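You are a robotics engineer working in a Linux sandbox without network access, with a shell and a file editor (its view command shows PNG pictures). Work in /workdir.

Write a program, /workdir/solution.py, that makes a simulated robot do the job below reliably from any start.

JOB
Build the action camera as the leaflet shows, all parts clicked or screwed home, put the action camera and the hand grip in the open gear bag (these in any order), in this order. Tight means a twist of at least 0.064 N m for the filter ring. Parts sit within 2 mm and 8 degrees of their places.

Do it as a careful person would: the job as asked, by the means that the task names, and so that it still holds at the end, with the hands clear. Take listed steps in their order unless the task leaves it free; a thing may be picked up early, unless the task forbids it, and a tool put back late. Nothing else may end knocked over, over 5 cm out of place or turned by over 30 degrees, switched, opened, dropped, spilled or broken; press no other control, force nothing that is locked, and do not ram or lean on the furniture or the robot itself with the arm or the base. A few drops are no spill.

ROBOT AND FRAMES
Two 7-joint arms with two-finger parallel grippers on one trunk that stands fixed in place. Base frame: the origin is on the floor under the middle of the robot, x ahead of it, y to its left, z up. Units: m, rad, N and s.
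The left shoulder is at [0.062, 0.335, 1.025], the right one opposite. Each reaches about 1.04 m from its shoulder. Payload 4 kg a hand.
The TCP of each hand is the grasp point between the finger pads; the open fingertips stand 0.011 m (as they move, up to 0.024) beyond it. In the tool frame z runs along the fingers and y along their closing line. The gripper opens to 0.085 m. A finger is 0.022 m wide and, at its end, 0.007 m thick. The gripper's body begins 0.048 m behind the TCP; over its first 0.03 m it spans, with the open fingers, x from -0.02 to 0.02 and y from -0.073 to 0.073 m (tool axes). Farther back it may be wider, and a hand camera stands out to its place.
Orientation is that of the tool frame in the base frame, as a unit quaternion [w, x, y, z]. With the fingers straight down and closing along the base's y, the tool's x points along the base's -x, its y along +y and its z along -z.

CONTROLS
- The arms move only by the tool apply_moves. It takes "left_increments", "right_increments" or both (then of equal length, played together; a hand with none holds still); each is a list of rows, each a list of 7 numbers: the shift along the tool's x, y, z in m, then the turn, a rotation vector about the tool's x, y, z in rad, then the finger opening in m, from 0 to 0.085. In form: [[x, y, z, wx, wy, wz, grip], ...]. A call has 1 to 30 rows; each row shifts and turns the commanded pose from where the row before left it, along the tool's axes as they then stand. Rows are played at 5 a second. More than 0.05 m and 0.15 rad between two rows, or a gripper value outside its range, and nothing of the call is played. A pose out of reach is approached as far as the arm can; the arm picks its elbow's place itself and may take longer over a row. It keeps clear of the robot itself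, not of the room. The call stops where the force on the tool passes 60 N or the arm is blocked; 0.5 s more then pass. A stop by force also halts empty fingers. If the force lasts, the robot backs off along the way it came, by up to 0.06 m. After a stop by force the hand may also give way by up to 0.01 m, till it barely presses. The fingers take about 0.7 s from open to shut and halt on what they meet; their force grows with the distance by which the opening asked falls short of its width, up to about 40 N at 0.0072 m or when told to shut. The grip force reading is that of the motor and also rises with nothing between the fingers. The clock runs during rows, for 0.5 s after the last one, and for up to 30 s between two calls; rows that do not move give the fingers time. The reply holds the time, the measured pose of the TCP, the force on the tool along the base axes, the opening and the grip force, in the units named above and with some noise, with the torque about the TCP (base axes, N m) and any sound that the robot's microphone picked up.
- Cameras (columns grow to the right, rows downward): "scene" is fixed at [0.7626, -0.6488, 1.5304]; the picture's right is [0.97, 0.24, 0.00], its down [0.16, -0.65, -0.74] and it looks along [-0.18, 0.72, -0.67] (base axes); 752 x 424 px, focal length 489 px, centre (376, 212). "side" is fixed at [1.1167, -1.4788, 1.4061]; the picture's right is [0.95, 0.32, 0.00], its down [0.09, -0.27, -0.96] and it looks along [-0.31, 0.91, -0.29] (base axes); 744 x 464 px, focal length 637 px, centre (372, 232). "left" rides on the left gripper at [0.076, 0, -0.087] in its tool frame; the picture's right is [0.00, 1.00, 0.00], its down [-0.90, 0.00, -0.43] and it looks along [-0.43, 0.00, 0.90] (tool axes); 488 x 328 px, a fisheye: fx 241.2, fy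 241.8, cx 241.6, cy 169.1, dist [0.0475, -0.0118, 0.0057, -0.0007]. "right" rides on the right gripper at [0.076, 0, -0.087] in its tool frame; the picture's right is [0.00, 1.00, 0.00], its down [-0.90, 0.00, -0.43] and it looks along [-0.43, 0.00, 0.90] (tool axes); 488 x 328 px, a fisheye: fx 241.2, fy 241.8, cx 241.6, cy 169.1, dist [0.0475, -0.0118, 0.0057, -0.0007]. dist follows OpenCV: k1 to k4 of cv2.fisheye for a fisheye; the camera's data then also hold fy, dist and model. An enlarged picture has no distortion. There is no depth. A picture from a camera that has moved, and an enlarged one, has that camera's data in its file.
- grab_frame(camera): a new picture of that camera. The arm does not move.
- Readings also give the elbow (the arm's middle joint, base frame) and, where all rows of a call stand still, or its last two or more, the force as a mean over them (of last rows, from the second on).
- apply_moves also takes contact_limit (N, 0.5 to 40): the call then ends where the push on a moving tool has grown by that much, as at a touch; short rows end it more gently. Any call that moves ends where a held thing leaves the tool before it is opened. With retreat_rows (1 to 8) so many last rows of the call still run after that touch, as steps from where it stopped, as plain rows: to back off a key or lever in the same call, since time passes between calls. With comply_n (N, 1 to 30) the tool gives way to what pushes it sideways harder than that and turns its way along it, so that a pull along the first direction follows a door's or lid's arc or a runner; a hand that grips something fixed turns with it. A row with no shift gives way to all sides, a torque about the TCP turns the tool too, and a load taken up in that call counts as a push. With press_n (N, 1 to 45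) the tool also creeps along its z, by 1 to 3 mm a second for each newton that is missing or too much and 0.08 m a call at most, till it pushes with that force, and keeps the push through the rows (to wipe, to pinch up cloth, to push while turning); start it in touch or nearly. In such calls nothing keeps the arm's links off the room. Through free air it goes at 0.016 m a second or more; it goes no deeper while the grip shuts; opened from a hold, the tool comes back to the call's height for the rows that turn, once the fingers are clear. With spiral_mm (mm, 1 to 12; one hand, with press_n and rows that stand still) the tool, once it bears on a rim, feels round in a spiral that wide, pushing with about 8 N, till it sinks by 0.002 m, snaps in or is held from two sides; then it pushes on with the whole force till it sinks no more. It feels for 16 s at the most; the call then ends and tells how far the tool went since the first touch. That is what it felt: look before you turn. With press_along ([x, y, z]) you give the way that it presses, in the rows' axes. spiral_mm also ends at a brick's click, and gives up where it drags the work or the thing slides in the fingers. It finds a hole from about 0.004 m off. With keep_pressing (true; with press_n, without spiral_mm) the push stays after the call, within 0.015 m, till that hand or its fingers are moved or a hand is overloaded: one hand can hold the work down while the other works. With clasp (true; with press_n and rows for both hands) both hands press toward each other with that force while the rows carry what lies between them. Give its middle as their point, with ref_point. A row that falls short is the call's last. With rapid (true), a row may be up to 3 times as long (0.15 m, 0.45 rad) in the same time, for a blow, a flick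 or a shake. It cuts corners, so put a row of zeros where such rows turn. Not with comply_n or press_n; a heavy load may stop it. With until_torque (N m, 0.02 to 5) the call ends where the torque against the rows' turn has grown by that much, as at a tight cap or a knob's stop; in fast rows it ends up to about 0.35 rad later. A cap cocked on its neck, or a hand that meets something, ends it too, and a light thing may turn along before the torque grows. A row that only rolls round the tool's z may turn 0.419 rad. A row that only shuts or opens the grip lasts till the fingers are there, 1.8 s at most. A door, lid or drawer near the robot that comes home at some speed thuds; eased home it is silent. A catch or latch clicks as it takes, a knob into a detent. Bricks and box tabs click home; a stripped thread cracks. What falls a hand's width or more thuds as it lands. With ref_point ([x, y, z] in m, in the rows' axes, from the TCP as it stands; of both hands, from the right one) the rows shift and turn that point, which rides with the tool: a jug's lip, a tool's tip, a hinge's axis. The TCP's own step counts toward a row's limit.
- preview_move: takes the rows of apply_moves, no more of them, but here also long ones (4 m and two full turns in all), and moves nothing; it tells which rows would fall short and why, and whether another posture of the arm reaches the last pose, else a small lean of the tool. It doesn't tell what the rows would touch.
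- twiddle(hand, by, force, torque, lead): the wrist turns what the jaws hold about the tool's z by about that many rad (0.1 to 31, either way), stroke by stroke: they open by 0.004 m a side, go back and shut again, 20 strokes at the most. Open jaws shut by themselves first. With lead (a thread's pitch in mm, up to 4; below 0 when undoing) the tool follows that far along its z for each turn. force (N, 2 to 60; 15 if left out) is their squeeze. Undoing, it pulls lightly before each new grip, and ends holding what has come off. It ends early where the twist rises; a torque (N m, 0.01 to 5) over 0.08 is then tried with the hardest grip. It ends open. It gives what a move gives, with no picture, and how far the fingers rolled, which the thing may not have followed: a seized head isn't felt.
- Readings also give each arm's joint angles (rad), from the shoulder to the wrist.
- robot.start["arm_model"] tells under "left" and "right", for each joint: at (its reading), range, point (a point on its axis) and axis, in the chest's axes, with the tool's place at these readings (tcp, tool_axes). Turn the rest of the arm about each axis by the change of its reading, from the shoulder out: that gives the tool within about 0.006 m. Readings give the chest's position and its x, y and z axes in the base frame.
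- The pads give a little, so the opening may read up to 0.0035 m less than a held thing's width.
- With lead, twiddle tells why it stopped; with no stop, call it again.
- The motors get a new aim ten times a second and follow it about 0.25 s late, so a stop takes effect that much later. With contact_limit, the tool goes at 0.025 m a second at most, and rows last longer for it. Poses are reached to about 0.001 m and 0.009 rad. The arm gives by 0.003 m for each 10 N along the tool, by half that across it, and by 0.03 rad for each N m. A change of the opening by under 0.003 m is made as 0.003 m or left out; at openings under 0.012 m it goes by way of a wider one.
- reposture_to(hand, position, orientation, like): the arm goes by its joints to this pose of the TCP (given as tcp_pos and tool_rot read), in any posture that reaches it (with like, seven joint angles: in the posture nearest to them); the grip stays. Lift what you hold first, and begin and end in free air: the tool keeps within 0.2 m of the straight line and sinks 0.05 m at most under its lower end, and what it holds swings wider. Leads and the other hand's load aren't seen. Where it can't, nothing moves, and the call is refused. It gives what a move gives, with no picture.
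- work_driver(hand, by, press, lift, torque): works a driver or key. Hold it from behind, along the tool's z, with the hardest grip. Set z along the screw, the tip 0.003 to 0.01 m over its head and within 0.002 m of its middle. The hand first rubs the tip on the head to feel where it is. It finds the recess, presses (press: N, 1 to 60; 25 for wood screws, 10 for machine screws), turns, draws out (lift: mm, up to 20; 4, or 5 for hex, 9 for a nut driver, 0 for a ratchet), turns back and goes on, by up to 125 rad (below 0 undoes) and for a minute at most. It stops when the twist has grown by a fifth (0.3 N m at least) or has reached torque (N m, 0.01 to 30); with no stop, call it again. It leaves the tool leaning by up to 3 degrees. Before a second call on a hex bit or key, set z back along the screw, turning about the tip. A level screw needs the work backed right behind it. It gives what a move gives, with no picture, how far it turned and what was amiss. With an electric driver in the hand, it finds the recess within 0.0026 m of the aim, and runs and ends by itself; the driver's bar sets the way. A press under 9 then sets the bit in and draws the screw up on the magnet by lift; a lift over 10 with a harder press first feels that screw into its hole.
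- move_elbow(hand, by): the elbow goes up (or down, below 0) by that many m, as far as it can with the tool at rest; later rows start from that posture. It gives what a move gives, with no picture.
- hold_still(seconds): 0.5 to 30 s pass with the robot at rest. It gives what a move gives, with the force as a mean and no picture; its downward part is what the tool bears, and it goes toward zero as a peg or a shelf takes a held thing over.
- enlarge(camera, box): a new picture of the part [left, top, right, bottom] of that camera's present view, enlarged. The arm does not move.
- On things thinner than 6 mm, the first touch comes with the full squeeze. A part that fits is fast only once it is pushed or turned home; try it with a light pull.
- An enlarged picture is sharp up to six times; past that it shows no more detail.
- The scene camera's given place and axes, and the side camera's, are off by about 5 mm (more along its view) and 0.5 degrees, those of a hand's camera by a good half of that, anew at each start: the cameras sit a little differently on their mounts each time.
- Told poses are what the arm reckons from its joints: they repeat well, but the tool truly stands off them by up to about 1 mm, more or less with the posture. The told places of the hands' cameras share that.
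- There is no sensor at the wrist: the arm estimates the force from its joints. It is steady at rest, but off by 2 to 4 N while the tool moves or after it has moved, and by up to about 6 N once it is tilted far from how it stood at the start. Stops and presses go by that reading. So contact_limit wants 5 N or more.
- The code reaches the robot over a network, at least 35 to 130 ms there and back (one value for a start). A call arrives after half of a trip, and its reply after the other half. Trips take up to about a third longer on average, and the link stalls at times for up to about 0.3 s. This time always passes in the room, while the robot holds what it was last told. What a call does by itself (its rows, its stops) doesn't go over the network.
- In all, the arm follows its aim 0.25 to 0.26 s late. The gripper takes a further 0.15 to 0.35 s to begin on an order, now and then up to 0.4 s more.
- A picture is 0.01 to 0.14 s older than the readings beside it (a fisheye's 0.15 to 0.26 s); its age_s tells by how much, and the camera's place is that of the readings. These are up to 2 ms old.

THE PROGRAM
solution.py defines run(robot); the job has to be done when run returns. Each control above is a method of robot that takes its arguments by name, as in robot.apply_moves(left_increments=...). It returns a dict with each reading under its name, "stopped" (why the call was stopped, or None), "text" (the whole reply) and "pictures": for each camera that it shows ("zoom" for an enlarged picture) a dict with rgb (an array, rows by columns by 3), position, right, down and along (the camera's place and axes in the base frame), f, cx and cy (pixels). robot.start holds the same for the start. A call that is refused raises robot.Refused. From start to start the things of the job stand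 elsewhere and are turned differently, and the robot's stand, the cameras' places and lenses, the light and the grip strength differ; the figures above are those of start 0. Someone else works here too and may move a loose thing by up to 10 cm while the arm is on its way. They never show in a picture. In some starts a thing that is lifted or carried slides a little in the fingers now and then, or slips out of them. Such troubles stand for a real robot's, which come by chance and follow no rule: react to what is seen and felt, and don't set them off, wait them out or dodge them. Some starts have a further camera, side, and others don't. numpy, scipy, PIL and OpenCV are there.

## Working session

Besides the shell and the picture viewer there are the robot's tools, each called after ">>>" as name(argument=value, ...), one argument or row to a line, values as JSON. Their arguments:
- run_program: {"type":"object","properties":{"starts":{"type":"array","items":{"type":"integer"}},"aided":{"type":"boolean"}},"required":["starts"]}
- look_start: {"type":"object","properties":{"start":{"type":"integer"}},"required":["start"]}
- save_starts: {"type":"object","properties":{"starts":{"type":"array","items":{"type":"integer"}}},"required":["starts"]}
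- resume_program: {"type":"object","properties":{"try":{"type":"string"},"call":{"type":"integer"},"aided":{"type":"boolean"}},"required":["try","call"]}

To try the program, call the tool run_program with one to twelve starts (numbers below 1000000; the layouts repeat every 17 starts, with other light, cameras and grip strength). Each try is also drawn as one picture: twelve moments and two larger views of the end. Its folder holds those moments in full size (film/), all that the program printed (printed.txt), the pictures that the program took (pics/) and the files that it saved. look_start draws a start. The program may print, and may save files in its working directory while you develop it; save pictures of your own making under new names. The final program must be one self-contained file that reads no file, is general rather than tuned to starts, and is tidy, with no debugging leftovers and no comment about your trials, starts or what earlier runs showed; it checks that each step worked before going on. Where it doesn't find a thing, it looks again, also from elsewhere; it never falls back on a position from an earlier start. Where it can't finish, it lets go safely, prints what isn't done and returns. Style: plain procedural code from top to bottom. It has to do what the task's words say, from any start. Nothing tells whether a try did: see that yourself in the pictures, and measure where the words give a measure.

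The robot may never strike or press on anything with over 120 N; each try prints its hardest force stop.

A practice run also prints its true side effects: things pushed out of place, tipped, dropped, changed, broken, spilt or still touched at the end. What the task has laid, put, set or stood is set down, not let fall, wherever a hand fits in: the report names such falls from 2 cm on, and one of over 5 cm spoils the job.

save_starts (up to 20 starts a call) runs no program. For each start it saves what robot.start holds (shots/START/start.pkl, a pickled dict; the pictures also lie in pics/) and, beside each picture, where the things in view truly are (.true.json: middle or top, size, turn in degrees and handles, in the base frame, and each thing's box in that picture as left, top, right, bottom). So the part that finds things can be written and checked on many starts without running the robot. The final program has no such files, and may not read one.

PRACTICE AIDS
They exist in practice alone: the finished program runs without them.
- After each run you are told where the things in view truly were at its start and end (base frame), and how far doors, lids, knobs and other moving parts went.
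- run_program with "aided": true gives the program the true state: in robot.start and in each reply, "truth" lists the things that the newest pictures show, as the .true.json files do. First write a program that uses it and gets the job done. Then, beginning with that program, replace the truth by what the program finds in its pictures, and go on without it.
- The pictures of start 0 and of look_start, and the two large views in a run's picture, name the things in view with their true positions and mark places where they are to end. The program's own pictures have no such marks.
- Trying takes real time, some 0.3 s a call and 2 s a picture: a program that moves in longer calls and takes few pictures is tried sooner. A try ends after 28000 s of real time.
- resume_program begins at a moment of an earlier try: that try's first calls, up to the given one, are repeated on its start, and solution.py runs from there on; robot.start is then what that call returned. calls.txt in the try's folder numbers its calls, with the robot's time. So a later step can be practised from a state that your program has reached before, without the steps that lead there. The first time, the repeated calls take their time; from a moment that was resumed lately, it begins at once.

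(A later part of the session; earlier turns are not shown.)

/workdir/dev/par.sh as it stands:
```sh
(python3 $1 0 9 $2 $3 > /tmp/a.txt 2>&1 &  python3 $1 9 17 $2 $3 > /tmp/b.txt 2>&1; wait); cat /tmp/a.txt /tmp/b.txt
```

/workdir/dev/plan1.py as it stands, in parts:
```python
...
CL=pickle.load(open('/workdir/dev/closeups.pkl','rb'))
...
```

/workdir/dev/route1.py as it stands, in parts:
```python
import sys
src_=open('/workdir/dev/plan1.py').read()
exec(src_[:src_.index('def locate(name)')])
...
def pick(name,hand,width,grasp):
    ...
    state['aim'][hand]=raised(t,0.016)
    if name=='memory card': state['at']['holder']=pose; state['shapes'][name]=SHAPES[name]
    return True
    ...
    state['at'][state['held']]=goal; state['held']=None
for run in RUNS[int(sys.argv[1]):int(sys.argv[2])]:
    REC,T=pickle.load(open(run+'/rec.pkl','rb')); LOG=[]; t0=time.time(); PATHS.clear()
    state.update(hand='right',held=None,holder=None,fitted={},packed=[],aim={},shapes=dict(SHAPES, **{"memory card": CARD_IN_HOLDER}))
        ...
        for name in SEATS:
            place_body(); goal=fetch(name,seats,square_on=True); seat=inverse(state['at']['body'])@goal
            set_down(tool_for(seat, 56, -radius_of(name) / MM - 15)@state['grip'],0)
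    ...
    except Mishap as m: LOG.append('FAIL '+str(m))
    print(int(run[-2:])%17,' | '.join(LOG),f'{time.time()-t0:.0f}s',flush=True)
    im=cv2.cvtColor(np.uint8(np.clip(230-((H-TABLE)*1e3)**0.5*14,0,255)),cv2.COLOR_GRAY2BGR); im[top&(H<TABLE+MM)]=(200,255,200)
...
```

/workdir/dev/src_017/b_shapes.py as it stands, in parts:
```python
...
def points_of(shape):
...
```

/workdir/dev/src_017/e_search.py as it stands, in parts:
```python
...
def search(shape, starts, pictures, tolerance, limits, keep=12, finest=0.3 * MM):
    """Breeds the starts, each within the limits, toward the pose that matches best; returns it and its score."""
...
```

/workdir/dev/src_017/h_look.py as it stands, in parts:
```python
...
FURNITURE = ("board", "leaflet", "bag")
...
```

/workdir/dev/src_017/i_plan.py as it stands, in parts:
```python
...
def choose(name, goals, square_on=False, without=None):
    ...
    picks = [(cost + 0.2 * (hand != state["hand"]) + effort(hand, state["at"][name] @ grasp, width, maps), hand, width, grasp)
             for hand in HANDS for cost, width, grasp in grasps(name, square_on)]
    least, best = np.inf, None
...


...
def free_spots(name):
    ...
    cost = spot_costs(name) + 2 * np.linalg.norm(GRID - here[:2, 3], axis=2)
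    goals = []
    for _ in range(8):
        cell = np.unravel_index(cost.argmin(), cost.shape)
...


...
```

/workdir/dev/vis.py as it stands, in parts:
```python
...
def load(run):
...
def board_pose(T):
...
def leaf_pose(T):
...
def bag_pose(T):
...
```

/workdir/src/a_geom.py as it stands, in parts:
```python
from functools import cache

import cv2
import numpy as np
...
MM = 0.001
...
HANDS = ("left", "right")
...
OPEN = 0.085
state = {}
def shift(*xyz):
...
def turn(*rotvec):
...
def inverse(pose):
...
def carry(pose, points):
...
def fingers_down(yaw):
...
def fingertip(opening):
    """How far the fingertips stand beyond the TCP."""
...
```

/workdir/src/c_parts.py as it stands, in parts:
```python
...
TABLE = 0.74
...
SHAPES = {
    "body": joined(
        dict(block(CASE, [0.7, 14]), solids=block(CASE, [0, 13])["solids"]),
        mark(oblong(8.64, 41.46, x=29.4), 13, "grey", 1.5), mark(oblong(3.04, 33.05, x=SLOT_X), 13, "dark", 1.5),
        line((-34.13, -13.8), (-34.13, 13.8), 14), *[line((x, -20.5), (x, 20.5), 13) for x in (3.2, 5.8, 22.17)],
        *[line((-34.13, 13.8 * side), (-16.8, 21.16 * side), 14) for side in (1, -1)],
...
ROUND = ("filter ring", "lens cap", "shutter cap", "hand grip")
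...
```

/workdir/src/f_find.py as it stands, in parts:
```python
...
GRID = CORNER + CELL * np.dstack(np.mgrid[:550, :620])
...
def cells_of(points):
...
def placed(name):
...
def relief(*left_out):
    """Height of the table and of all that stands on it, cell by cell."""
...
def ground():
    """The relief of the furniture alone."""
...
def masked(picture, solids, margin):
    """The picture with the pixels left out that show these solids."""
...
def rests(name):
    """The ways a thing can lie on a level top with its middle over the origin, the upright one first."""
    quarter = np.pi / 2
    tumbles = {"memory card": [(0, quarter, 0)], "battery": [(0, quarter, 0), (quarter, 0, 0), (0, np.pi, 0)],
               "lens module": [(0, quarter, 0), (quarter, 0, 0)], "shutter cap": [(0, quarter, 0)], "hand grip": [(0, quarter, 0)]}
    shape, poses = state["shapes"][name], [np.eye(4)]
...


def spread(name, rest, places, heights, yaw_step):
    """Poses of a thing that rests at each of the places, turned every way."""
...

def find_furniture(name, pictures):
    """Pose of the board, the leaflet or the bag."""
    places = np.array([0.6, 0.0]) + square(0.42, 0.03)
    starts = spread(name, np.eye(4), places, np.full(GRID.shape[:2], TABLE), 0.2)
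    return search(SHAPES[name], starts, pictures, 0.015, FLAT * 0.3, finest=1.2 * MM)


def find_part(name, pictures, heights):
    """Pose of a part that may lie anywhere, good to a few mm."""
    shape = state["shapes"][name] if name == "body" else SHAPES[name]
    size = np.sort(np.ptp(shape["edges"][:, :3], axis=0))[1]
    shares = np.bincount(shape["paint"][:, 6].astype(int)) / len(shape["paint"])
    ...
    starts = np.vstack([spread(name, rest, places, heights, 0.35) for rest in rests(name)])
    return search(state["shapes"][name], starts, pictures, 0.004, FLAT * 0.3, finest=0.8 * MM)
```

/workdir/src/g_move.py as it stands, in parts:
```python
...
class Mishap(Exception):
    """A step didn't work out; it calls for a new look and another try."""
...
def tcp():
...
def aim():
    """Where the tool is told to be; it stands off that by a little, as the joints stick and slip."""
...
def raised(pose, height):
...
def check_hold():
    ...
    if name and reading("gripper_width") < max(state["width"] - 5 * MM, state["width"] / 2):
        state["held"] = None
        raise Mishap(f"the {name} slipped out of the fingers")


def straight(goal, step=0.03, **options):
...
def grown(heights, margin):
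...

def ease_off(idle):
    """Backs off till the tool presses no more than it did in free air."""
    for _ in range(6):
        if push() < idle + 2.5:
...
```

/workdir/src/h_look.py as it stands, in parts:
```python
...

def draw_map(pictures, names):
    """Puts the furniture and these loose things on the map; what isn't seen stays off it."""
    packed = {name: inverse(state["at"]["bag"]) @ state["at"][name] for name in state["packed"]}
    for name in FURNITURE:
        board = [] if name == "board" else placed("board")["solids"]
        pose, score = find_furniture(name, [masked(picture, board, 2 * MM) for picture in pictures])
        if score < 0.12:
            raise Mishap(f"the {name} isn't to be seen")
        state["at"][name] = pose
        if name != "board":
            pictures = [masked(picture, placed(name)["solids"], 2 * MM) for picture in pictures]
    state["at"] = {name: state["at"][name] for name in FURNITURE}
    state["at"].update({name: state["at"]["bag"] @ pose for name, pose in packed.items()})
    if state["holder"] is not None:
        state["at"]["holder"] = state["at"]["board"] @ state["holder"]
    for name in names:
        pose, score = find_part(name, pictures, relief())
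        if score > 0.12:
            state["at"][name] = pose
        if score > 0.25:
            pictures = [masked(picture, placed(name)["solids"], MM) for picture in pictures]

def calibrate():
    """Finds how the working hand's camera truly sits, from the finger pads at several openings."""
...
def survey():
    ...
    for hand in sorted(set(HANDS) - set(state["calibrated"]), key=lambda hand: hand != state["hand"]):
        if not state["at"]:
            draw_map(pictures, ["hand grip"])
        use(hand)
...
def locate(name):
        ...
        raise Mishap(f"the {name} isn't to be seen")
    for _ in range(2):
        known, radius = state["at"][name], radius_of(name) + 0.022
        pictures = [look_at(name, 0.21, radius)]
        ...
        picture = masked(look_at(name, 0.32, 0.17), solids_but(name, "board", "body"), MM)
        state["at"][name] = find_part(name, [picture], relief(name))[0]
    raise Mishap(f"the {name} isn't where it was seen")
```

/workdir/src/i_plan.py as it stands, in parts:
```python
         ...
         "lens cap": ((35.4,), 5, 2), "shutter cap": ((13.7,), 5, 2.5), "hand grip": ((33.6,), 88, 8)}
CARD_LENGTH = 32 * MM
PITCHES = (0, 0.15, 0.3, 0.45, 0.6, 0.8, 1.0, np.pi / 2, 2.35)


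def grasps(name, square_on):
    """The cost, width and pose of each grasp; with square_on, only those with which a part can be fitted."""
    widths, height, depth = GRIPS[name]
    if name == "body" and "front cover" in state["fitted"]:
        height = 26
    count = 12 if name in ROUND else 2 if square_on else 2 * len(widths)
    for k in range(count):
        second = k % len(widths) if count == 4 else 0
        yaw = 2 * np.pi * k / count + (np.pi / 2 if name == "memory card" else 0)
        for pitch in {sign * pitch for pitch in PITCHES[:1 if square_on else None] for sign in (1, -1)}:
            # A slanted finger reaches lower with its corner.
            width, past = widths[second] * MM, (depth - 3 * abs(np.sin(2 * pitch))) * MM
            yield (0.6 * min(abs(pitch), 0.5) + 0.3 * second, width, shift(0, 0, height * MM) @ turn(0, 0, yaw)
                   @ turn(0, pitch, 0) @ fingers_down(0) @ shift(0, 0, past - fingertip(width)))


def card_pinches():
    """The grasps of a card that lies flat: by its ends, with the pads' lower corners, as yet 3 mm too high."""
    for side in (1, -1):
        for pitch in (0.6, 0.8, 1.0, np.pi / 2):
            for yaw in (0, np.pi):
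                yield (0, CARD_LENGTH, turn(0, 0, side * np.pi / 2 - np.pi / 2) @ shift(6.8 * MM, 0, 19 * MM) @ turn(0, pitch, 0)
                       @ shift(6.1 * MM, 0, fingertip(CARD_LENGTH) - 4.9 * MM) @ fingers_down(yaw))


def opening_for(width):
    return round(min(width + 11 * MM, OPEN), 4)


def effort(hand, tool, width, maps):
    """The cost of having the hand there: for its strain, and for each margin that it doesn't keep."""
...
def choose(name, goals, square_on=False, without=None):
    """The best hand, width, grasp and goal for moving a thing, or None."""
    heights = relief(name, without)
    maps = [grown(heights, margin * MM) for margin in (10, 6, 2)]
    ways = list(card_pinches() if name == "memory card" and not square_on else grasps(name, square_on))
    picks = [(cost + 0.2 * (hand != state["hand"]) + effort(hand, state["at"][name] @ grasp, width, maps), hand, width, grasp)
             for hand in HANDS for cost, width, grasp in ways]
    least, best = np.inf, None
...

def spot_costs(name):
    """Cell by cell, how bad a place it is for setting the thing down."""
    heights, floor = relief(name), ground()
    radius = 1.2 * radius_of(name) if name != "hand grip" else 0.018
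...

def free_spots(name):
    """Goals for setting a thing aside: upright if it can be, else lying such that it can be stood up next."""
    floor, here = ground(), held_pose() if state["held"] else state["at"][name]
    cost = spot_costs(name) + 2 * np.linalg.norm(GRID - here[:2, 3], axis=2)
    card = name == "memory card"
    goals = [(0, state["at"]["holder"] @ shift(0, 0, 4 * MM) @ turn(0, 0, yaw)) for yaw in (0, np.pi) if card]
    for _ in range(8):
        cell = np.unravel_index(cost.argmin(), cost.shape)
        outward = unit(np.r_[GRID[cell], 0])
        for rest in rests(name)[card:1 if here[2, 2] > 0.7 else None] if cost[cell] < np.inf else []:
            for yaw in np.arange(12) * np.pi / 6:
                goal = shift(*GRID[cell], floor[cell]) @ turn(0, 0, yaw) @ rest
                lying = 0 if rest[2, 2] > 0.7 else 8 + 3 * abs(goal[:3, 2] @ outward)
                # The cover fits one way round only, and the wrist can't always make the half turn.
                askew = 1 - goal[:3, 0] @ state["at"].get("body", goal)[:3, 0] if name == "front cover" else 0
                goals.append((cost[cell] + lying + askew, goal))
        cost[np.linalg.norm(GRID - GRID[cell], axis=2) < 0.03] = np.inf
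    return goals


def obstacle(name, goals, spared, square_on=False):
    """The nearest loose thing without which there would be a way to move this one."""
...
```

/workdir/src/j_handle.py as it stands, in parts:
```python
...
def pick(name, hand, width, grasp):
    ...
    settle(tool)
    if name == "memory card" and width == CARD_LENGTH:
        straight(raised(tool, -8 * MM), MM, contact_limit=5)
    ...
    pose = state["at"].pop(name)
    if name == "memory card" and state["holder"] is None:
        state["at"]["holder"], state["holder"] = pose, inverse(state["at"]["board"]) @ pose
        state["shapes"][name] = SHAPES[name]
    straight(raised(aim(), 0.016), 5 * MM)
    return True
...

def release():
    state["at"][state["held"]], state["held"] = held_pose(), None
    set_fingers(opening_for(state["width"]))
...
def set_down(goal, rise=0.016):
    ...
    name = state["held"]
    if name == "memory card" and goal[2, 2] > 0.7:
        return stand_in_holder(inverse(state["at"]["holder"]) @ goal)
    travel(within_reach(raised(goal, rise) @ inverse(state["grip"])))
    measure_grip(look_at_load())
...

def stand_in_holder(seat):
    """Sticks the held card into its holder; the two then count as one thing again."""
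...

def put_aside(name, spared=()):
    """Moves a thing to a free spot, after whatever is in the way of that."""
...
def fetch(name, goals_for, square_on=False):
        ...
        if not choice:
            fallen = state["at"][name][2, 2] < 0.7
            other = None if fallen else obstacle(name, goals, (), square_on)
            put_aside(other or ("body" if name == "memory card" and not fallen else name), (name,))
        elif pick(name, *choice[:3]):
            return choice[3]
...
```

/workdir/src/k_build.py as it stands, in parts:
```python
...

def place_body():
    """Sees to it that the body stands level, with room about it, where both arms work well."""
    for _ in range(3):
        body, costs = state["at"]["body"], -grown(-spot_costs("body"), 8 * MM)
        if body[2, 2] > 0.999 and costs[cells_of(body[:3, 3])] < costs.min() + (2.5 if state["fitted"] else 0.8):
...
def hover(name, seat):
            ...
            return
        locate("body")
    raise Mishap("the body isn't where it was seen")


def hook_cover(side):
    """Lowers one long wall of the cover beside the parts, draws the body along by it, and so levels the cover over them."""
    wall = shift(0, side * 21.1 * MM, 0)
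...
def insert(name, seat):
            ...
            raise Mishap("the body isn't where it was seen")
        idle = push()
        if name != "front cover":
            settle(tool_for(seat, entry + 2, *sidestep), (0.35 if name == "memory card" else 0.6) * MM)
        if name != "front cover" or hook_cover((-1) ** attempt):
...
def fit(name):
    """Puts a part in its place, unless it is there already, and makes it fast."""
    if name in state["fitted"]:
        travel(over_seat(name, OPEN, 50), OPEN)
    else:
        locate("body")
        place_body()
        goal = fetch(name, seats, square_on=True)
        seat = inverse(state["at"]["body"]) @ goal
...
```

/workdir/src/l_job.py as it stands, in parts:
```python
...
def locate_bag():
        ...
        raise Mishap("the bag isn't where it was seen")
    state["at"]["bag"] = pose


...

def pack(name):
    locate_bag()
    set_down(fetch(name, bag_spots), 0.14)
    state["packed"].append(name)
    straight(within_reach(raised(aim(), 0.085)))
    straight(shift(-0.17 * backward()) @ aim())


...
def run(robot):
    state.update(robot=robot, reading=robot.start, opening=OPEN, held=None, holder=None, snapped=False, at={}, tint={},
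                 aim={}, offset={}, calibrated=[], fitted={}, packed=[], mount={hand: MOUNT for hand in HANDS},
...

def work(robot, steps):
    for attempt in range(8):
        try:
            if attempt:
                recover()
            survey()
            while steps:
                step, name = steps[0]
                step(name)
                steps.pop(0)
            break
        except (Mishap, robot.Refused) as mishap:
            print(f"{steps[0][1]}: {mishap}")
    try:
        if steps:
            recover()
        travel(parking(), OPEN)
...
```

View /tmp/v.png

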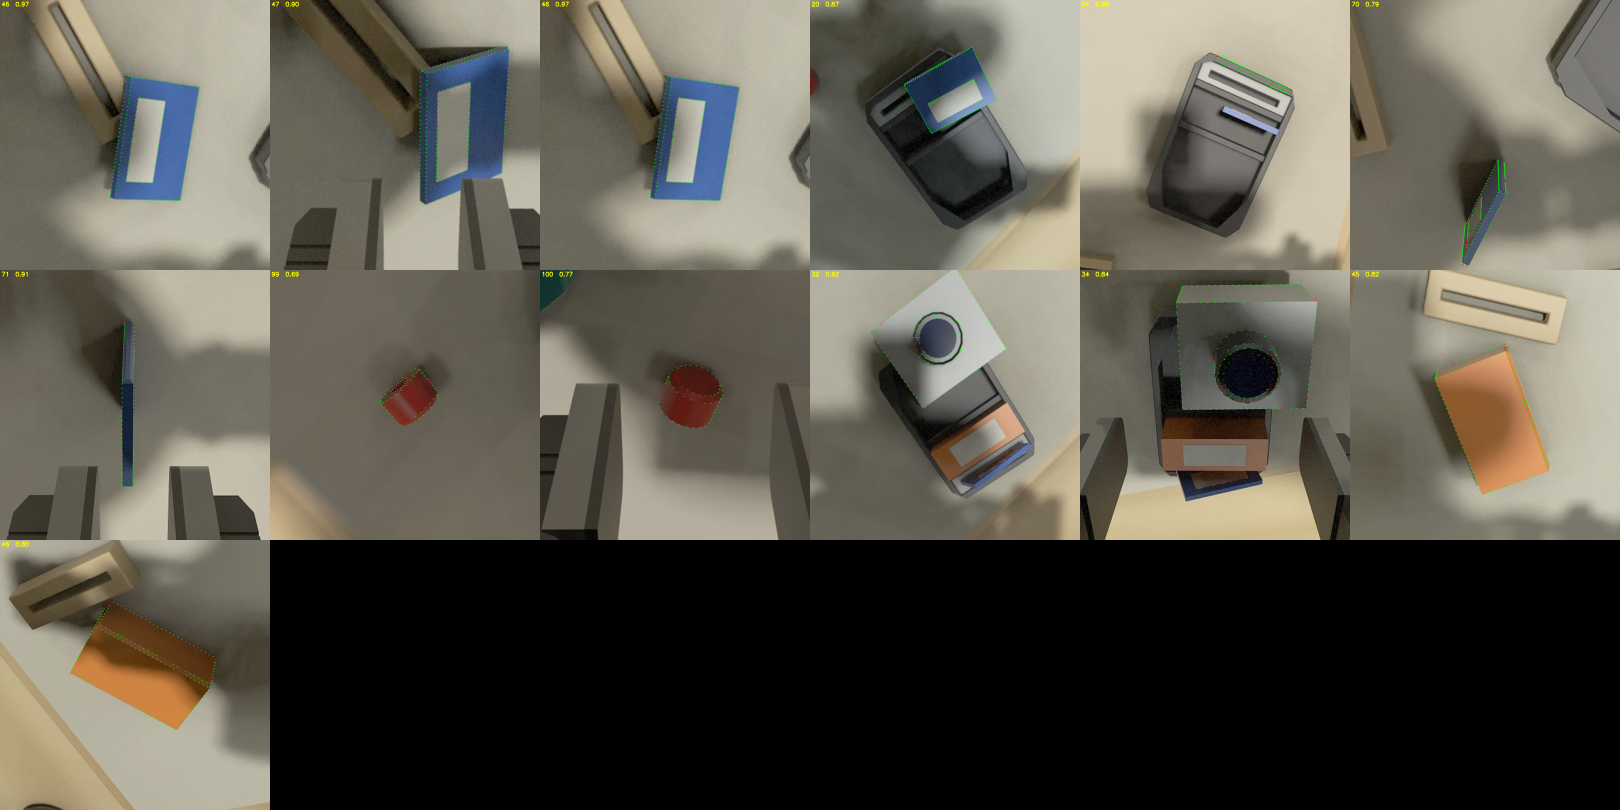

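```bash
cd /workdir; python3 - <<'E'
import re
def edit(p,*pairs):
    s=open(p).read()
    for a,b in pairs:
        assert s.count(a)==1,(p,a,s.count(a))
        s=s.replace(a,b)
    open(p,'w').write(s)
def cut(p,a,b,new=''):
    s=open(p).read(); i=s.index(a); j=s.index(b,i) if b else len(s)
    open(p,'w').write(s[:i]+new+s[j:])
edit('src/f_find.py',
('''{"memory card": [(0, quarter, 0)], "battery": [(0, quarter, 0), (quarter, 0, 0), (0, np.pi, 0)],
               "lens module": [(0, quarter, 0), (quarter, 0, 0)], "shutter cap": [(0, quarter, 0)], "hand grip": [(0, quarter, 0)]}''',
'''{"memory card": [(0, quarter, 0), (quarter, 0, 0)], "battery": [(0, quarter, 0), (quarter, 0, 0), (0, np.pi, 0)],
               "lens module": [(0, quarter, 0), (quarter, 0, 0)], "shutter cap": [(0, quarter, 0)], "hand grip": [(0, quarter, 0)]}'''),
('''    starts = spread(name, np.eye(4), places, np.full(GRID.shape[:2], TABLE), 0.2)
    return search(SHAPES[name], starts, pictures, 0.015''','''    starts = spread(name, np.eye(4), places, np.full(GRID.shape[:2], TABLE), 0.2)
    return search(SHAPES[name], with_mapped(name, starts), pictures, 0.015'''),
('''def find_furniture(''','''def with_mapped(name, starts):
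    return np.vstack([starts, [state["at"].get(name, starts[0])]])


def find_furniture('''),
('''def find_part(name, pictures, heights):
    """Pose of a part that may lie anywhere, good to a few mm."""
    shape = state["shapes"][name] if name == "body" else SHAPES[name]
''','''def find_part(name, pictures):
    """Pose of a part that may lie anywhere, good to a few mm."""
    shape, heights = state["shapes"][name] if name == "body" else SHAPES[name], relief(name)
'''),
('search(state["shapes"][name], starts, pictures, 0.004','search(state["shapes"][name], with_mapped(name, starts), pictures, 0.004'))
cut('src/h_look.py','def draw_map(','def calibrate(','''def draw_map(pictures, names):
    """Puts the furniture and these loose things on the map; what isn't clearly seen stays where it was last known."""
    for name in FURNITURE:
        board = [] if name == "board" else placed("board")["solids"]
        pose, score = find_furniture(name, [masked(picture, board, 2 * MM) for picture in pictures])
        if score > 0.12:
            state["at"][name] = pose
        elif name not in state["at"]:
            raise Mishap(f"the {name} isn't to be seen")
        if name != "board":
            pictures = [masked(picture, placed(name)["solids"], 2 * MM) for picture in pictures]
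    for name in names:
        pose, score = find_part(name, pictures)
        if score > (0.25 if name in state["at"] else 0.12):
            state["at"][name] = pose
        if score > 0.25:
            pictures = [masked(picture, placed(name)["solids"], MM) for picture in pictures]


''')
edit('src/h_look.py',
('''        state["at"][name] = find_part(name, [picture], relief(name))[0]
    raise''','''        state["at"][name] = find_part(name, [picture])[0]
    del state["at"][name]
    raise'''),
('''        if not state["at"]:
''','''        if not state["calibrated"]:
'''))
edit('src/g_move.py',
('''        state["held"] = None
        raise Mishap(f"the {name} slipped''','''        pose, state["held"] = tcp() @ state["grip"], None
        state["at"][name] = raised(pose, relief()[cells_of(pose[:3, 3])] - pose[2, 3])
        raise Mishap(f"the {name} slipped'''))
cut('src/i_plan.py','CARD_LENGTH =','def opening_for','''PITCHES = (0, 0.15, 0.3, 0.45, 0.6, 0.8, 1.0, np.pi / 2, 2.35)


def grasps(name, square_on):
    """The cost, width and pose of each grasp; with square_on, only those with which a part can be fitted."""
    widths, height, depth = GRIPS[name]
    if name == "body" and "front cover" in state["fitted"]:
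        height = 26
    count = 12 if name in ROUND else 2 if square_on else 2 * len(widths)
    for k in range(count):
        second = k % len(widths) if count == 4 else 0
        yaw = 2 * np.pi * k / count + (np.pi / 2 if name == "memory card" else 0)
        for pitch in {sign * pitch for pitch in PITCHES[:1 if square_on else None] for sign in (1, -1)}:
            # A slanted finger reaches lower with its corner.
            width, past = widths[second] * MM, (depth - 3 * abs(np.sin(2 * pitch))) * MM
            cost = 0.6 * min(abs(pitch), 0.5) + 0.3 * second
            grasp = shift(0, 0, height * MM) @ turn(0, 0, yaw) @ turn(0, pitch, 0) @ fingers_down(0) @ shift(0, 0, past - fingertip(width))
            yield cost, width, grasp
            if name == "battery" and abs(pitch) > 0.9:
                yield cost + 2, width, grasp @ shift(0, 0, -6 * MM)
    if name == "memory card" and not square_on:
        yield from card_pinches()


def card_pinches():
    """The grasps of a card that lies on its face: by two edges, with the pads' lower corners, as yet 3 mm too high."""
    for k, width in enumerate((32 * MM, 24 * MM) * 2):
        for side, pitch, yaw in product((0, np.pi), (0.6, 0.8, 1.0), (0, np.pi)):
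            corner = shift(0, 0, 12 * MM) @ turn(0, 0, side) @ turn(k * np.pi / 2, 0, 0) @ shift(6.8 * MM, 0, 7 * MM)
            yield 1, width, corner @ turn(0, pitch, 0) @ shift(6.1 * MM, 0, fingertip(width) - 4.9 * MM) @ fingers_down(yaw)


''')
edit('src/a_geom.py',('from functools import cache\n','from functools import cache\nfrom itertools import product\n'))
edit('src/i_plan.py',
('''    ways = list(card_pinches() if name == "memory card" and not square_on else grasps(name, square_on))
''',''),
('for hand in HANDS for cost, width, grasp in ways]','for hand in HANDS for cost, width, grasp in grasps(name, square_on)]'),
('''def spot_costs(name):''','''def spot_costs(name, without=None):'''),
('heights, floor = relief(name), ground()','heights, floor = relief(name, without), ground()'),
('''    card = name == "memory card"
    goals = [(0, state["at"]["holder"] @ shift(0, 0, 4 * MM) @ turn(0, 0, yaw)) for yaw in (0, np.pi) if card]
''','''    goals = []
'''),
('rests(name)[card:1 if here[2, 2] > 0.7 else None]','rests(name)[:1 if here[2, 2] > 0.9 else None]'))
cut('src/j_handle.py','def stand_in_holder','def put_aside')
edit('src/j_handle.py',
('if name == "memory card" and width == CARD_LENGTH:','if name == "memory card" and width > 0.02:'),
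('''    if name == "memory card" and state["holder"] is None:
        state["at"]["holder"], state["holder"] = pose, inverse(state["at"]["board"]) @ pose
        state["shapes"][name] = SHAPES[name]
''','''    if name == "memory card" and "holder" not in state["at"]:
        state["at"]["holder"], state["shapes"][name] = pose, SHAPES[name]
'''),
('''    if name == "memory card" and goal[2, 2] > 0.7:
        return stand_in_holder(inverse(state["at"]["holder"]) @ goal)
''',''),
('''    for _ in range(2):
        if not straight(tool, 5 * MM''','''    idle = push()
    for _ in range(2):
        if not straight(tool, 5 * MM'''),
('''            release()
            if not inspect(name):''','''            ease_off(idle)
            release()
            if not inspect(name):'''),
('''            fallen = state["at"][name][2, 2] < 0.7
            other = None if fallen else obstacle(name, goals, (), square_on)
            put_aside(other or ("body" if name == "memory card" and not fallen else name), (name,))
''','''            other = obstacle(name, goals, (), square_on) if state["at"][name][2, 2] > 0.7 else None
            put_aside(other or (name if "holder" in state["at"] else "body"), (name,))
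'''))
edit('src/k_build.py',
('''def place_body():
    """Sees to it that the body stands level, with room about it, where both arms work well."""''','''def place_body(part):
    """Sees to it that the body stands level, with room about it for taking the part, where both arms work well."""'''),
('spot_costs("body"), 8 * MM)','spot_costs("body", part), 8 * MM)'),
('''    if name in state["fitted"]:
        travel(over_seat(name, OPEN, 50), OPEN)
    else:
        locate("body")
        place_body()
''','''    locate("body")
    if name in state["fitted"]:
        travel(over_seat(name, OPEN, 50), OPEN)
    else:
        place_body(name)
'''))
edit('src/l_job.py',
('''    state["at"]["bag"] = pose
''','''    state["at"].update({name: shift((pose - known)[:3, 3]) @ state["at"][name] for name in state["packed"]}, bag=pose)
'''),
('''def pack(name):
    locate_bag()
    set_down(fetch(name, bag_spots), 0.14)
    state["packed"].append(name)
    straight(within_reach(raised(aim(), 0.085)))
    straight(shift(-0.17 * backward()) @ aim())
''','''def in_bag(name):
    points = carry(inverse(state["at"]["bag"]), points_of(placed(name)))
    return (abs(points) < (0.083, 0.058, 0.122)).all()


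def pack(name):
    locate_bag()
    if name in state["at"] and in_bag(name):
        locate(name)
    if name not in state["at"] or not in_bag(name):
        set_down(fetch(name, bag_spots), 0.14)
        straight(within_reach(raised(aim(), 0.085)))
        straight(shift(-0.17 * backward()) @ aim())
    if not in_bag(name):
        raise Mishap(f"the {name} isn't in the bag")
    state["packed"].append(name)
'''),
('held=None, holder=None,','held=None,'))
cut('src/l_job.py','def work(','    try:\n        if steps:','''def work(robot, steps):
    mishaps, mapped = 0, False
    while steps and mishaps < 6:
        step, name = steps[0]
        try:
            if not mapped:
                recover()
                survey()
            step(name)
            steps, mishaps, mapped = steps[1:], 0, True
        except (Mishap, robot.Refused) as mishap:
            print(f"{name}: {mishap}")
            mishaps, mapped = mishaps + 1, False
''')
E
grep -n '"holder"\|CARD_LENGTH' src/*.py | cut -c1-150; cat src/l_job.py | sed -n 1,50p
```

```text
src/c_parts.py:36:    "holder": joined(block(oblong(13.7, 41.65), [0, 8.85], "wood"), mark(oblong(3.7, 33.7), 8.85)),
src/c_parts.py:50:CARD_IN_HOLDER = joined(SHAPES["holder"], SHAPES["memory card"])
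src/f_find.py:35:    return relief(*LOOSE, "holder")
src/j_handle.py:37:    if name == "memory card" and "holder" not in state["at"]:
src/j_handle.py:38:        state["at"]["holder"], state["shapes"][name] = pose, SHAPES[name]
src/j_handle.py:104:            put_aside(other or (name if "holder" in state["at"] else "body"), (name,))


# ---------------------------------------------------------------- packing

def locate_bag():
    picture = look_at("bag", 0.36, 0.17)
    known = state["at"]["bag"]
    starts = spread("bag", np.eye(4), known[:2, 3] + square(0.12, 0.015), np.full(GRID.shape[:2], TABLE), 0.15)
    pose, score = search(SHAPES["bag"], starts, [masked(picture, solids_but("bag", *state["packed"]), 2 * MM)], 0.008, FLAT * 0.3, finest=0.6 * MM)
    if score < 0.05:
        raise Mishap("the bag isn't where it was seen")
    state["at"].update({name: shift((pose - known)[:3, 3]) @ state["at"][name] for name in state["packed"]}, bag=pose)


def bag_spots(name):
    """Goals on the bag's floor: for the camera across its middle, for the hand grip beside that."""
    bag, heights = state["at"]["bag"], grown(relief(name), 6 * MM)
    if name == "body":
        places = [(x, y, z, side * np.pi / 2) for x in (-6, 0, 6) for y in (-6, 0, 6) for z in (0, 6, 12) for side in (1, -1)]
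    else:
        places = [(x, y, z, 0) for x in (-52, -46, 46, 52) for y in (-12, 0, 12) for z in (0, 4, 8)]
    goals = [(0.25 * z + 0.02 * abs(y), bag @ shift(x * MM, y * MM, (z + 1) * MM) @ turn(0, 0, yaw)) for x, y, z, yaw in places]
    return [(cost, goal) for cost, goal in goals if headroom(goal, points_of(state["shapes"][name]), heights) > -2 * MM]


def in_bag(name):
    points = carry(inverse(state["at"]["bag"]), points_of(placed(name)))
    return (abs(points) < (0.083, 0.058, 0.122)).all()


def pack(name):
    locate_bag()
    if name in state["at"] and in_bag(name):
        locate(name)
    if name not in state["at"] or not in_bag(name):
        set_down(fetch(name, bag_spots), 0.14)
        straight(within_reach(raised(aim(), 0.085)))
        straight(shift(-0.17 * backward()) @ aim())
    if not in_bag(name):
        raise Mishap(f"the {name} isn't in the bag")
    state["packed"].append(name)


# ---------------------------------------------------------------- the job

def recover():
    """Frees the hand and lifts it clear."""
    if state["held"]:
        straight(raised(aim(), 0.02))
        if not measure_grip(look_at_load()):
```

```bash
cd /workdir/dev; sed -i 's/place_body();/place_body(name);/' plan1.py route1.py; sed -i "s/if name=='memory card': state/if name=='memory card' and 'holder' not in state['at']: state/" plan1.py route1.py
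cat > plan2.py <<'E'
import sys
src_=open('/workdir/dev/plan1.py').read()
exec(src_[:src_.index('for run in RUNS')])
rng=np.random.default_rng(int(sys.argv[1]))
def drop(name,spin,xy):
    pts=carry(spin,points_of(SHAPES[name])); mid=(pts.min(0)+pts.max(0))/2
    pose=shift(xy[0]-mid[0],xy[1]-mid[1],0)@spin
    return raised(pose,-headroom(pose,points_of(SHAPES[name]),relief(name)))
for run in RUNS[int(sys.argv[1]):int(sys.argv[2])]:
    REC,T=pickle.load(open(run+'/rec.pkl','rb'))
    for name,k in (('memory card',1),('memory card',1),('memory card',2),('battery',1),('lens module',1),('shutter cap',1)):
        LOG=[]; t0=time.time()
        state.update(hand='right',held=None,fitted={},packed=[],shapes=dict(SHAPES))
        state['at']={'board':board_pose(T),'leaflet':leaf_pose(T)@shift(0,-0.096,0),'bag':bag_pose(T),**CL[run[-2:]]}
        state['at']['holder']=state['at']['memory card']
        for n in list(SEATS)[:list(SEATS).index(name)]: del state['at'][n]
        try:
            place_body(name); LOG=[]
            u=rng.random(); xy=state['at'][name][:2,3]*u+(1-u)*state['at']['body'][:2,3]+rng.normal(0,0.02,2)
            state['at'][name]=drop(name,turn(0,0,rng.uniform(0,6.3))@rests(name)[k],xy); z=state['at'][name][2,3]
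            goal=fetch(name,seats,square_on=True)
        except Mishap as m: LOG.append('FAIL '+str(m))
        print(int(run[-2:])%17,name[-4:],k,f'{z:.3f}',' | '.join(re.sub(r'\(.*,','(',l) for l in LOG),f'{time.time()-t0:.0f}s',flush=True)
E
sed -i '1s/import sys/import sys,re/' plan2.py; time sh par.sh plan2.py > /tmp/p2.txt; grep -c . /tmp/p2.txt; grep "FAIL\|Error" /tmp/p2.txt | cut -c1-250; awk -F'|' '{print NF}' /tmp/p2.txt | sort | uniq -c; awk -F'|' 'NF>3' /tmp/p2.txt | grep -v FAIL | cut -c1-220 | head -20
```

```text
102
0  cap 1 0.768 cap:r b1.6 e0.0>(0.756L) e0.1 | cap:r b1.6 e0.1>(0.756L) e0.1 | cap:r b1.6 e0.1>(0.756L) e0.1 | cap:r b1.6 e0.1>(0.756L) e0.1 | cap:r b1.6 e0.1>(0.756L) e0.1 | FAIL the shutter cap can't be got at 9s
1 card 1 0.750 card:l b1.6 e1.0>(0.750L) e0.3 | card:l b1.0 e0.3>(0.750L) e0.3 | card:l b1.0 e0.3>(0.750L) e0.3 | card:l b1.0 e0.3>(0.750L) e0.3 | card:l b1.0 e0.3>(0.750L) e0.3 | FAIL the memory card can't be got at 7s
1  cap 1 0.756 cap:r b1.6 e0.4>(0.756L) e0.0 | cap:r b1.6 e0.0>(0.756L) e0.0 | cap:r b1.6 e0.0>(0.756L) e0.0 | cap:r b1.6 e0.0>(0.756L) e0.0 | cap:r b1.6 e0.0>(0.756L) e0.0 | FAIL the shutter cap can't be got at 10s
2 tery 1 0.757 batt:r b1.6 e0.0>(0.757L) e0.0 | batt:r b1.6 e0.0>(0.757L) e0.0 | batt:r b1.6 e0.0>(0.757L) e0.0 | batt:r b1.6 e0.0>(0.757L) e0.0 | batt:r b1.6 e0.0>(0.757L) e0.0 | FAIL the battery can't be got at 4s
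2  cap 1 0.770 cap:r b1.6 e0.1>(0.756L) e0.0 | cap:r b1.6 e0.0>(0.756L) e0.0 | cap:r b1.6 e0.0>(0.756L) e0.0 | cap:r b1.6 e0.0>(0.756L) e0.0 | cap:r b1.6 e0.0>(0.756L) e0.0 | FAIL the shutter cap can't be got at 4s
3  cap 1 0.756 cap:r b1.6 e0.0>(0.756L) e0.0 | cap:r b1.6 e0.0>(0.756L) e0.0 | cap:r b1.6 e0.0>(0.756L) e0.0 | cap:r b1.6 e0.0>(0.756L) e0.0 | cap:r b1.6 e0.0>(0.756L) e0.0 | FAIL the shutter cap can't be got at 11s
4  cap 1 0.756 cap:r b1.6 e0.0>(0.756L) e0.0 | cap:r b1.6 e0.0>(0.756L) e0.0 | cap:r b1.6 e0.0>(0.756L) e0.0 | cap:r b1.6 e0.0>(0.756L) e0.0 | cap:r b1.6 e0.0>(0.756L) e0.0 | FAIL the shutter cap can't be got at 9s
5 card 1 0.759 card:l b2.1 e0.3>(0.750L) e0.3 | card:l b1.6 e0.3>(0.750L) e0.3 | card:l b1.6 e0.3>(0.750L) e0.3 | card:l b1.6 e0.3>(0.750L) e0.3 | card:l b1.6 e0.3>(0.750L) e0.3 | FAIL the memory card can't be got at 6s
5 card 1 0.750 card:r b1.6 e0.4>(0.750L) e0.3 | card:r b1.6 e0.3>(0.750L) e0.4 | card:r b1.6 e0.4>(0.750L) e0.3 | card:r b1.6 e0.3>(0.750L) e0.3 | card:r b1.6 e0.3>(0.750L) e0.3 | FAIL the memory card can't be got at 6s
5 tery 1 0.757 batt:r b1.6 e1.2>(0.757L) e0.0 | batt:r b1.6 e0.0>(0.757L) e0.0 | batt:r b1.6 e0.0>(0.757L) e0.0 | batt:r b1.6 e0.0>(0.757L) e0.0 | batt:r b1.6 e0.0>(0.757L) e0.0 | FAIL the battery can't be got at 4s
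5  cap 1 0.769 cap:r b1.6 e0.0>(0.756L) e0.0 | cap:r b1.6 e0.0>(0.756L) e0.0 | cap:r b1.6 e0.0>(0.756L) e0.0 | cap:r b1.6 e0.0>(0.756L) e0.0 | cap:r b1.6 e0.0>(0.756L) e0.0 | FAIL the shutter cap can't be got at 5s
6  cap 1 0.756 body:r b0.0 e0.0>(0.749) e0.0 | cap:r b1.6 e1.1>(0.756L) e0.0 | cap:r b1.6 e0.0>(0.756L) e0.0 | cap:r b1.6 e0.0>(0.756L) e0.0 | cap:r b1.6 e0.0>(0.756L) e0.0 | cap:r b1.6 e0.0>(0.756L) e0.0 | FAIL the shutter cap can't be got at 13s
7  cap 1 0.756 cap:r b1.6 e0.0>(0.756L) e0.0 | cap:r b1.6 e0.0>(0.756L) e0.0 | cap:r b1.6 e0.0>(0.756L) e0.0 | cap:r b1.6 e0.0>(0.756L) e0.0 | cap:r b1.6 e0.0>(0.756L) e0.0 | FAIL the shutter cap can't be got at 4s
8  cap 1 0.756 cap:r b1.6 e0.6>(0.756L) e0.0 | cap:r b1.6 e0.0>(0.756L) e0.0 | cap:r b1.6 e0.0>(0.756L) e0.0 | cap:r b1.6 e0.0>(0.756L) e0.0 | cap:r b1.6 e0.0>(0.756L) e0.0 | FAIL the shutter cap can't be got at 4s
9  cap 1 0.756 body:r b0.0 e0.0>(0.749) e0.0 | cap:r b1.6 e0.0>(0.756L) e0.0 | cap:r b1.6 e0.0>(0.756L) e0.0 | cap:r b1.6 e0.0>(0.756L) e0.0 | cap:r b1.6 e0.0>(0.756L) e0.0 | cap:r b1.6 e0.0>(0.756L) e0.0 | FAIL the shutter cap can't be got at 11s
10  cap 1 0.756 cap:r b1.6 e0.4>(0.756L) e0.0 | cap:r b1.6 e0.0>(0.756L) e0.0 | cap:r b1.6 e0.0>(0.756L) e0.0 | cap:r b1.6 e0.0>(0.756L) e0.0 | cap:r b1.6 e0.0>(0.756L) e0.0 | FAIL the shutter cap can't be got at 4s
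11  cap 1 0.756 cap:r b1.6 e1.0>(0.756L) e0.0 | cap:r b1.6 e0.0>(0.756L) e0.0 | cap:r b1.6 e0.0>(0.756L) e0.0 | cap:r b1.6 e0.0>(0.756L) e0.0 | cap:r b1.6 e0.0>(0.756L) e0.0 | FAIL the shutter cap can't be got at 5s
12  cap 1 0.756 cap:r b1.6 e0.0>(0.756L) e0.0 | cap:r b1.6 e0.0>(0.756L) e0.0 | cap:r b1.6 e0.0>(0.756L) e0.0 | cap:r b1.6 e0.0>(0.756L) e0.0 | cap:r b1.6 e0.0>(0.756L) e0.0 | FAIL the shutter cap can't be got at 10s
13  cap 1 0.756 cap:r b1.6 e0.0>(0.756L) e0.1 | cap:r b1.6 e0.1>(0.756L) e0.1 | cap:r b1.6 e0.1>(0.756L) e0.1 | cap:r b1.6 e0.1>(0.756L) e0.1 | cap:r b1.6 e0.1>(0.756L) e0.1 | FAIL the shutter cap can't be got at 10s
14  cap 1 0.756 body:r b0.0 e0.0>(0.749) e0.0 | cap:r b1.6 e0.4>(0.756L) e0.1 | cap:r b1.6 e0.1>(0.756L) e0.1 | cap:r b1.6 e0.1>(0.756L) e0.1 | cap:r b1.6 e0.1>(0.756L) e0.1 | cap:r b1.6 e0.1>(0.756L) e0.1 | FAIL the shutter cap can't be got at 14s
15  cap 1 0.756 cap:r b1.6 e0.1>(0.756L) e0.1 | cap:r b1.6 e0.1>(0.756L) e0.1 | cap:r b1.6 e0.1>(0.756L) e0.1 | cap:r b1.6 e0.1>(0.756L) e0.1 | cap:r b1.6 e0.1>(0.756L) e0.1 | FAIL the shutter cap can't be got at 8s
16  cap 1 0.756 cap:r b1.6 e0.9>(0.756L) e0.0 | cap:r b1.6 e0.0>(0.756L) e0.0 | cap:r b1.6 e0.0>(0.756L) e0.0 | cap:r b1.6 e0.0>(0.756L) e0.0 | cap:r b1.6 e0.0>(0.756L) e0.0 | FAIL the shutter cap can't be got at 10s
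     54 2
     20 3
      6 4
     19 6
      3 7
4 card 1 0.750 card:r b1.6 e0.8>(0.750L) e1.2 | card:l b1.0 e0.5>(0.750L) e0.4 | card:l b0.8 e1.3>(0.749) e0.9 | card:r b0.0 e0.1 6s
4 tery 1 0.757 modu:r b0.2 e0.1>(0.749) e0.0 | batt:r b1.6 e0.1>(0.757L) e0.1 | batt:l b1.0 e0.6>(0.749) e1.1 | batt:r b0.0 e0.0 6s
5 card 2 0.765 card:l b1.0 e1.5>(0.765L) e0.3 | card:l b1.6 e0.0>(0.765L) e0.0 | card:l b0.6 e1.6>(0.749) e0.6 | card:l b0.0 e0.1 3s
11 card 1 0.763 card:l b2.1 e0.4>(0.750L) e0.3 | card:l b2.1 e0.3>(0.750L) e0.3 | card:r b1.0 e1.8>(0.749) e1.3 | card:r b0.0 e0.0 7s
11 card 1 0.750 card:l b2.1 e2.1>(0.750L) e0.3 | card:l b2.1 e0.3>(0.750L) e0.3 | card:r b1.0 e1.8>(0.749) e1.3 | card:r b0.0 e0.0 6s
11 card 2 0.765 grip:l b0.0 e0.0>(0.749) e0.0 | card:l b1.6 e0.4>(0.765L) e0.4 | card:r b1.0 e0.5>(0.749) e1.0 | card:r b0.0 e0.3 8s
real	3m56.882s
user	7m35.391s
sys	0m12.622s
```

```bash
cd /workdir; cat > /tmp/ed.py <<'E'
def edit(p,*pairs):
    s=open(p).read()
    for a,b in pairs:
        assert s.count(a)==1,(p,a,s.count(a))
        s=s.replace(a,b)
    open(p,'w').write(s)
def cut(p,a,b,new=''):
    s=open(p).read(); i=s.index(a); j=s.index(b,i) if b else len(s)
    open(p,'w').write(s[:i]+new+s[j:])
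E
cp /tmp/ed.py dev/ed.py; python3 - <<'E'
exec(open('/workdir/dev/ed.py').read())
cut('src/i_plan.py','def free_spots','def obstacle','''def free_spots(name):
    """Goals for setting a thing aside: upright if it can be, else lying such that it can be stood up next."""
    floor, here, maps = ground(), held_pose() if state["held"] else state["at"][name], maps_without(name)
    costs = spot_costs(name) + 2 * np.linalg.norm(GRID - here[:2, 3], axis=2)
    slanted = [(width, grasp) for _, width, grasp in grasps(name, False) if -0.85 < grasp[2, 2] < -0.5]
    goals = []
    while len(goals) < 8 * 12 * 2 and costs.min() < np.inf:
        cell = np.unravel_index(costs.argmin(), costs.shape)
        for yaw in np.arange(12) * np.pi / 6:
            goal = shift(*GRID[cell], floor[cell]) @ turn(0, 0, yaw)
            # The cover fits one way round only, and the wrist can't always make the half turn.
            askew = 1 - goal[:3, 0] @ state["at"].get("body", goal)[:3, 0] if name == "front cover" else 0
            goals += [(costs[cell] + askew, goal), (costs[cell] + askew + 5, raised(goal, 4 * MM))]
        costs[np.linalg.norm(GRID - GRID[cell], axis=2) < 0.03] = np.inf
    lying = [(cost, goal @ rest) for cost, goal in goals[::2] for rest in rests(name)[1:] if here[2, 2] < 0.9]
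    return goals + [(cost + 10 + min(effort(hand, goal @ grasp, width, maps) for hand in HANDS for width, grasp in slanted), goal)
                    for cost, goal in lying]


''')
edit('src/i_plan.py',
('''    heights = relief(name, without)
    maps = [grown(heights, margin * MM) for margin in (10, 6, 2)]
''','''    maps = maps_without(name, without)
'''),
('''def effort(''','''def maps_without(*names):
    heights = relief(*names)
    return [grown(heights, margin * MM) for margin in (10, 6, 2)]


def effort('''),
('''                yield cost + 2, width, grasp @ shift(0, 0, -6 * MM)
''','''                yield cost + 2, width, grasp @ shift(0, 0, -6 * MM)
            if name == "shutter cap" and abs(pitch) == 0.8:
                yield cost - 0.1, width, raised(grasp, -2 * MM)
'''))
E
cd dev; time sh par.sh plan2.py > /tmp/p2.txt; grep -c . /tmp/p2.txt; grep "FAIL\|Error" /tmp/p2.txt | cut -c1-250; awk -F'|' '{print NF}' /tmp/p2.txt | sort | uniq -c; awk -F'|' 'NF>3' /tmp/p2.txt | grep -v FAIL | cut -c1-220 | head -8; grep " cap 1" /tmp/p2.txt | head -4
```

```text
102
2 tery 1 0.757 batt:r b1.6 e0.0>(0.757L) e0.0 | batt:r b1.6 e0.0>(0.757L) e0.0 | batt:r b1.6 e0.0>(0.757L) e0.0 | batt:r b1.6 e0.0>(0.757L) e0.0 | batt:r b1.6 e0.0>(0.757L) e0.0 | FAIL the battery can't be got at 17s
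5 card 1 0.759 card:l b2.1 e0.3>(0.750L) e0.3 | card:l b2.1 e0.3>(0.750L) e0.3 | card:l b2.1 e0.3>(0.750L) e0.3 | card:l b2.1 e0.3>(0.750L) e0.3 | card:l b2.1 e0.3>(0.750L) e0.3 | FAIL the memory card can't be got at 14s
5 card 1 0.750 card:r b1.6 e0.4>(0.750L) e0.3 | card:r b1.6 e0.3>(0.750L) e0.4 | card:r b1.6 e0.4>(0.750L) e0.3 | card:r b1.6 e0.3>(0.750L) e0.4 | card:r b1.6 e0.4>(0.750L) e0.3 | FAIL the memory card can't be got at 11s
5 tery 1 0.757 batt:r b1.6 e1.2>(0.757L) e0.0 | batt:r b1.6 e0.0>(0.757L) e0.0 | batt:r b1.6 e0.0>(0.757L) e0.0 | batt:r b1.6 e0.0>(0.757L) e0.0 | batt:r b1.6 e0.0>(0.757L) e0.0 | FAIL the battery can't be got at 19s
     63 2
     32 3
      3 4
      4 6
4 tery 1 0.757 modu:r b0.2 e0.1>(0.749) e0.0 | batt:r b1.6 e0.1>(0.757L) e0.1 | batt:r b1.0 e0.6>(0.749) e1.0 | batt:r b0.0 e0.1 13s
9  cap 1 0.756 body:r b0.0 e0.0>(0.749) e0.0 | cap:r b1.6 e0.0>(0.756L) e0.0 | cap:l b1.0 e0.6>(0.753) e1.0 | cap:l b0.0 e0.0 14s
11 card 2 0.765 grip:l b0.0 e0.0>(0.749) e0.0 | card:l b1.6 e0.4>(0.765L) e0.1 | card:l b1.0 e0.6>(0.749) e1.0 | card:l b0.0 e0.1 10s
0  cap 1 0.768 cap:l b1.0 e0.9>(0.753) e1.0 | cap:r b0.0 e0.0 6s
1  cap 1 0.756 cap:l b0.8 e2.7>(0.753) e0.7 | cap:l b0.0 e0.0 7s
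2  cap 1 0.770 cap:l b0.8 e1.5>(0.753) e0.9 | cap:l b0.0 e0.0 5s
3  cap 1 0.756 cap:r b1.0 e1.5>(0.753) e1.7 | cap:r b0.0 e0.0 8s
real	5m37.545s
user	10m35.378s
sys	0m20.192s
```

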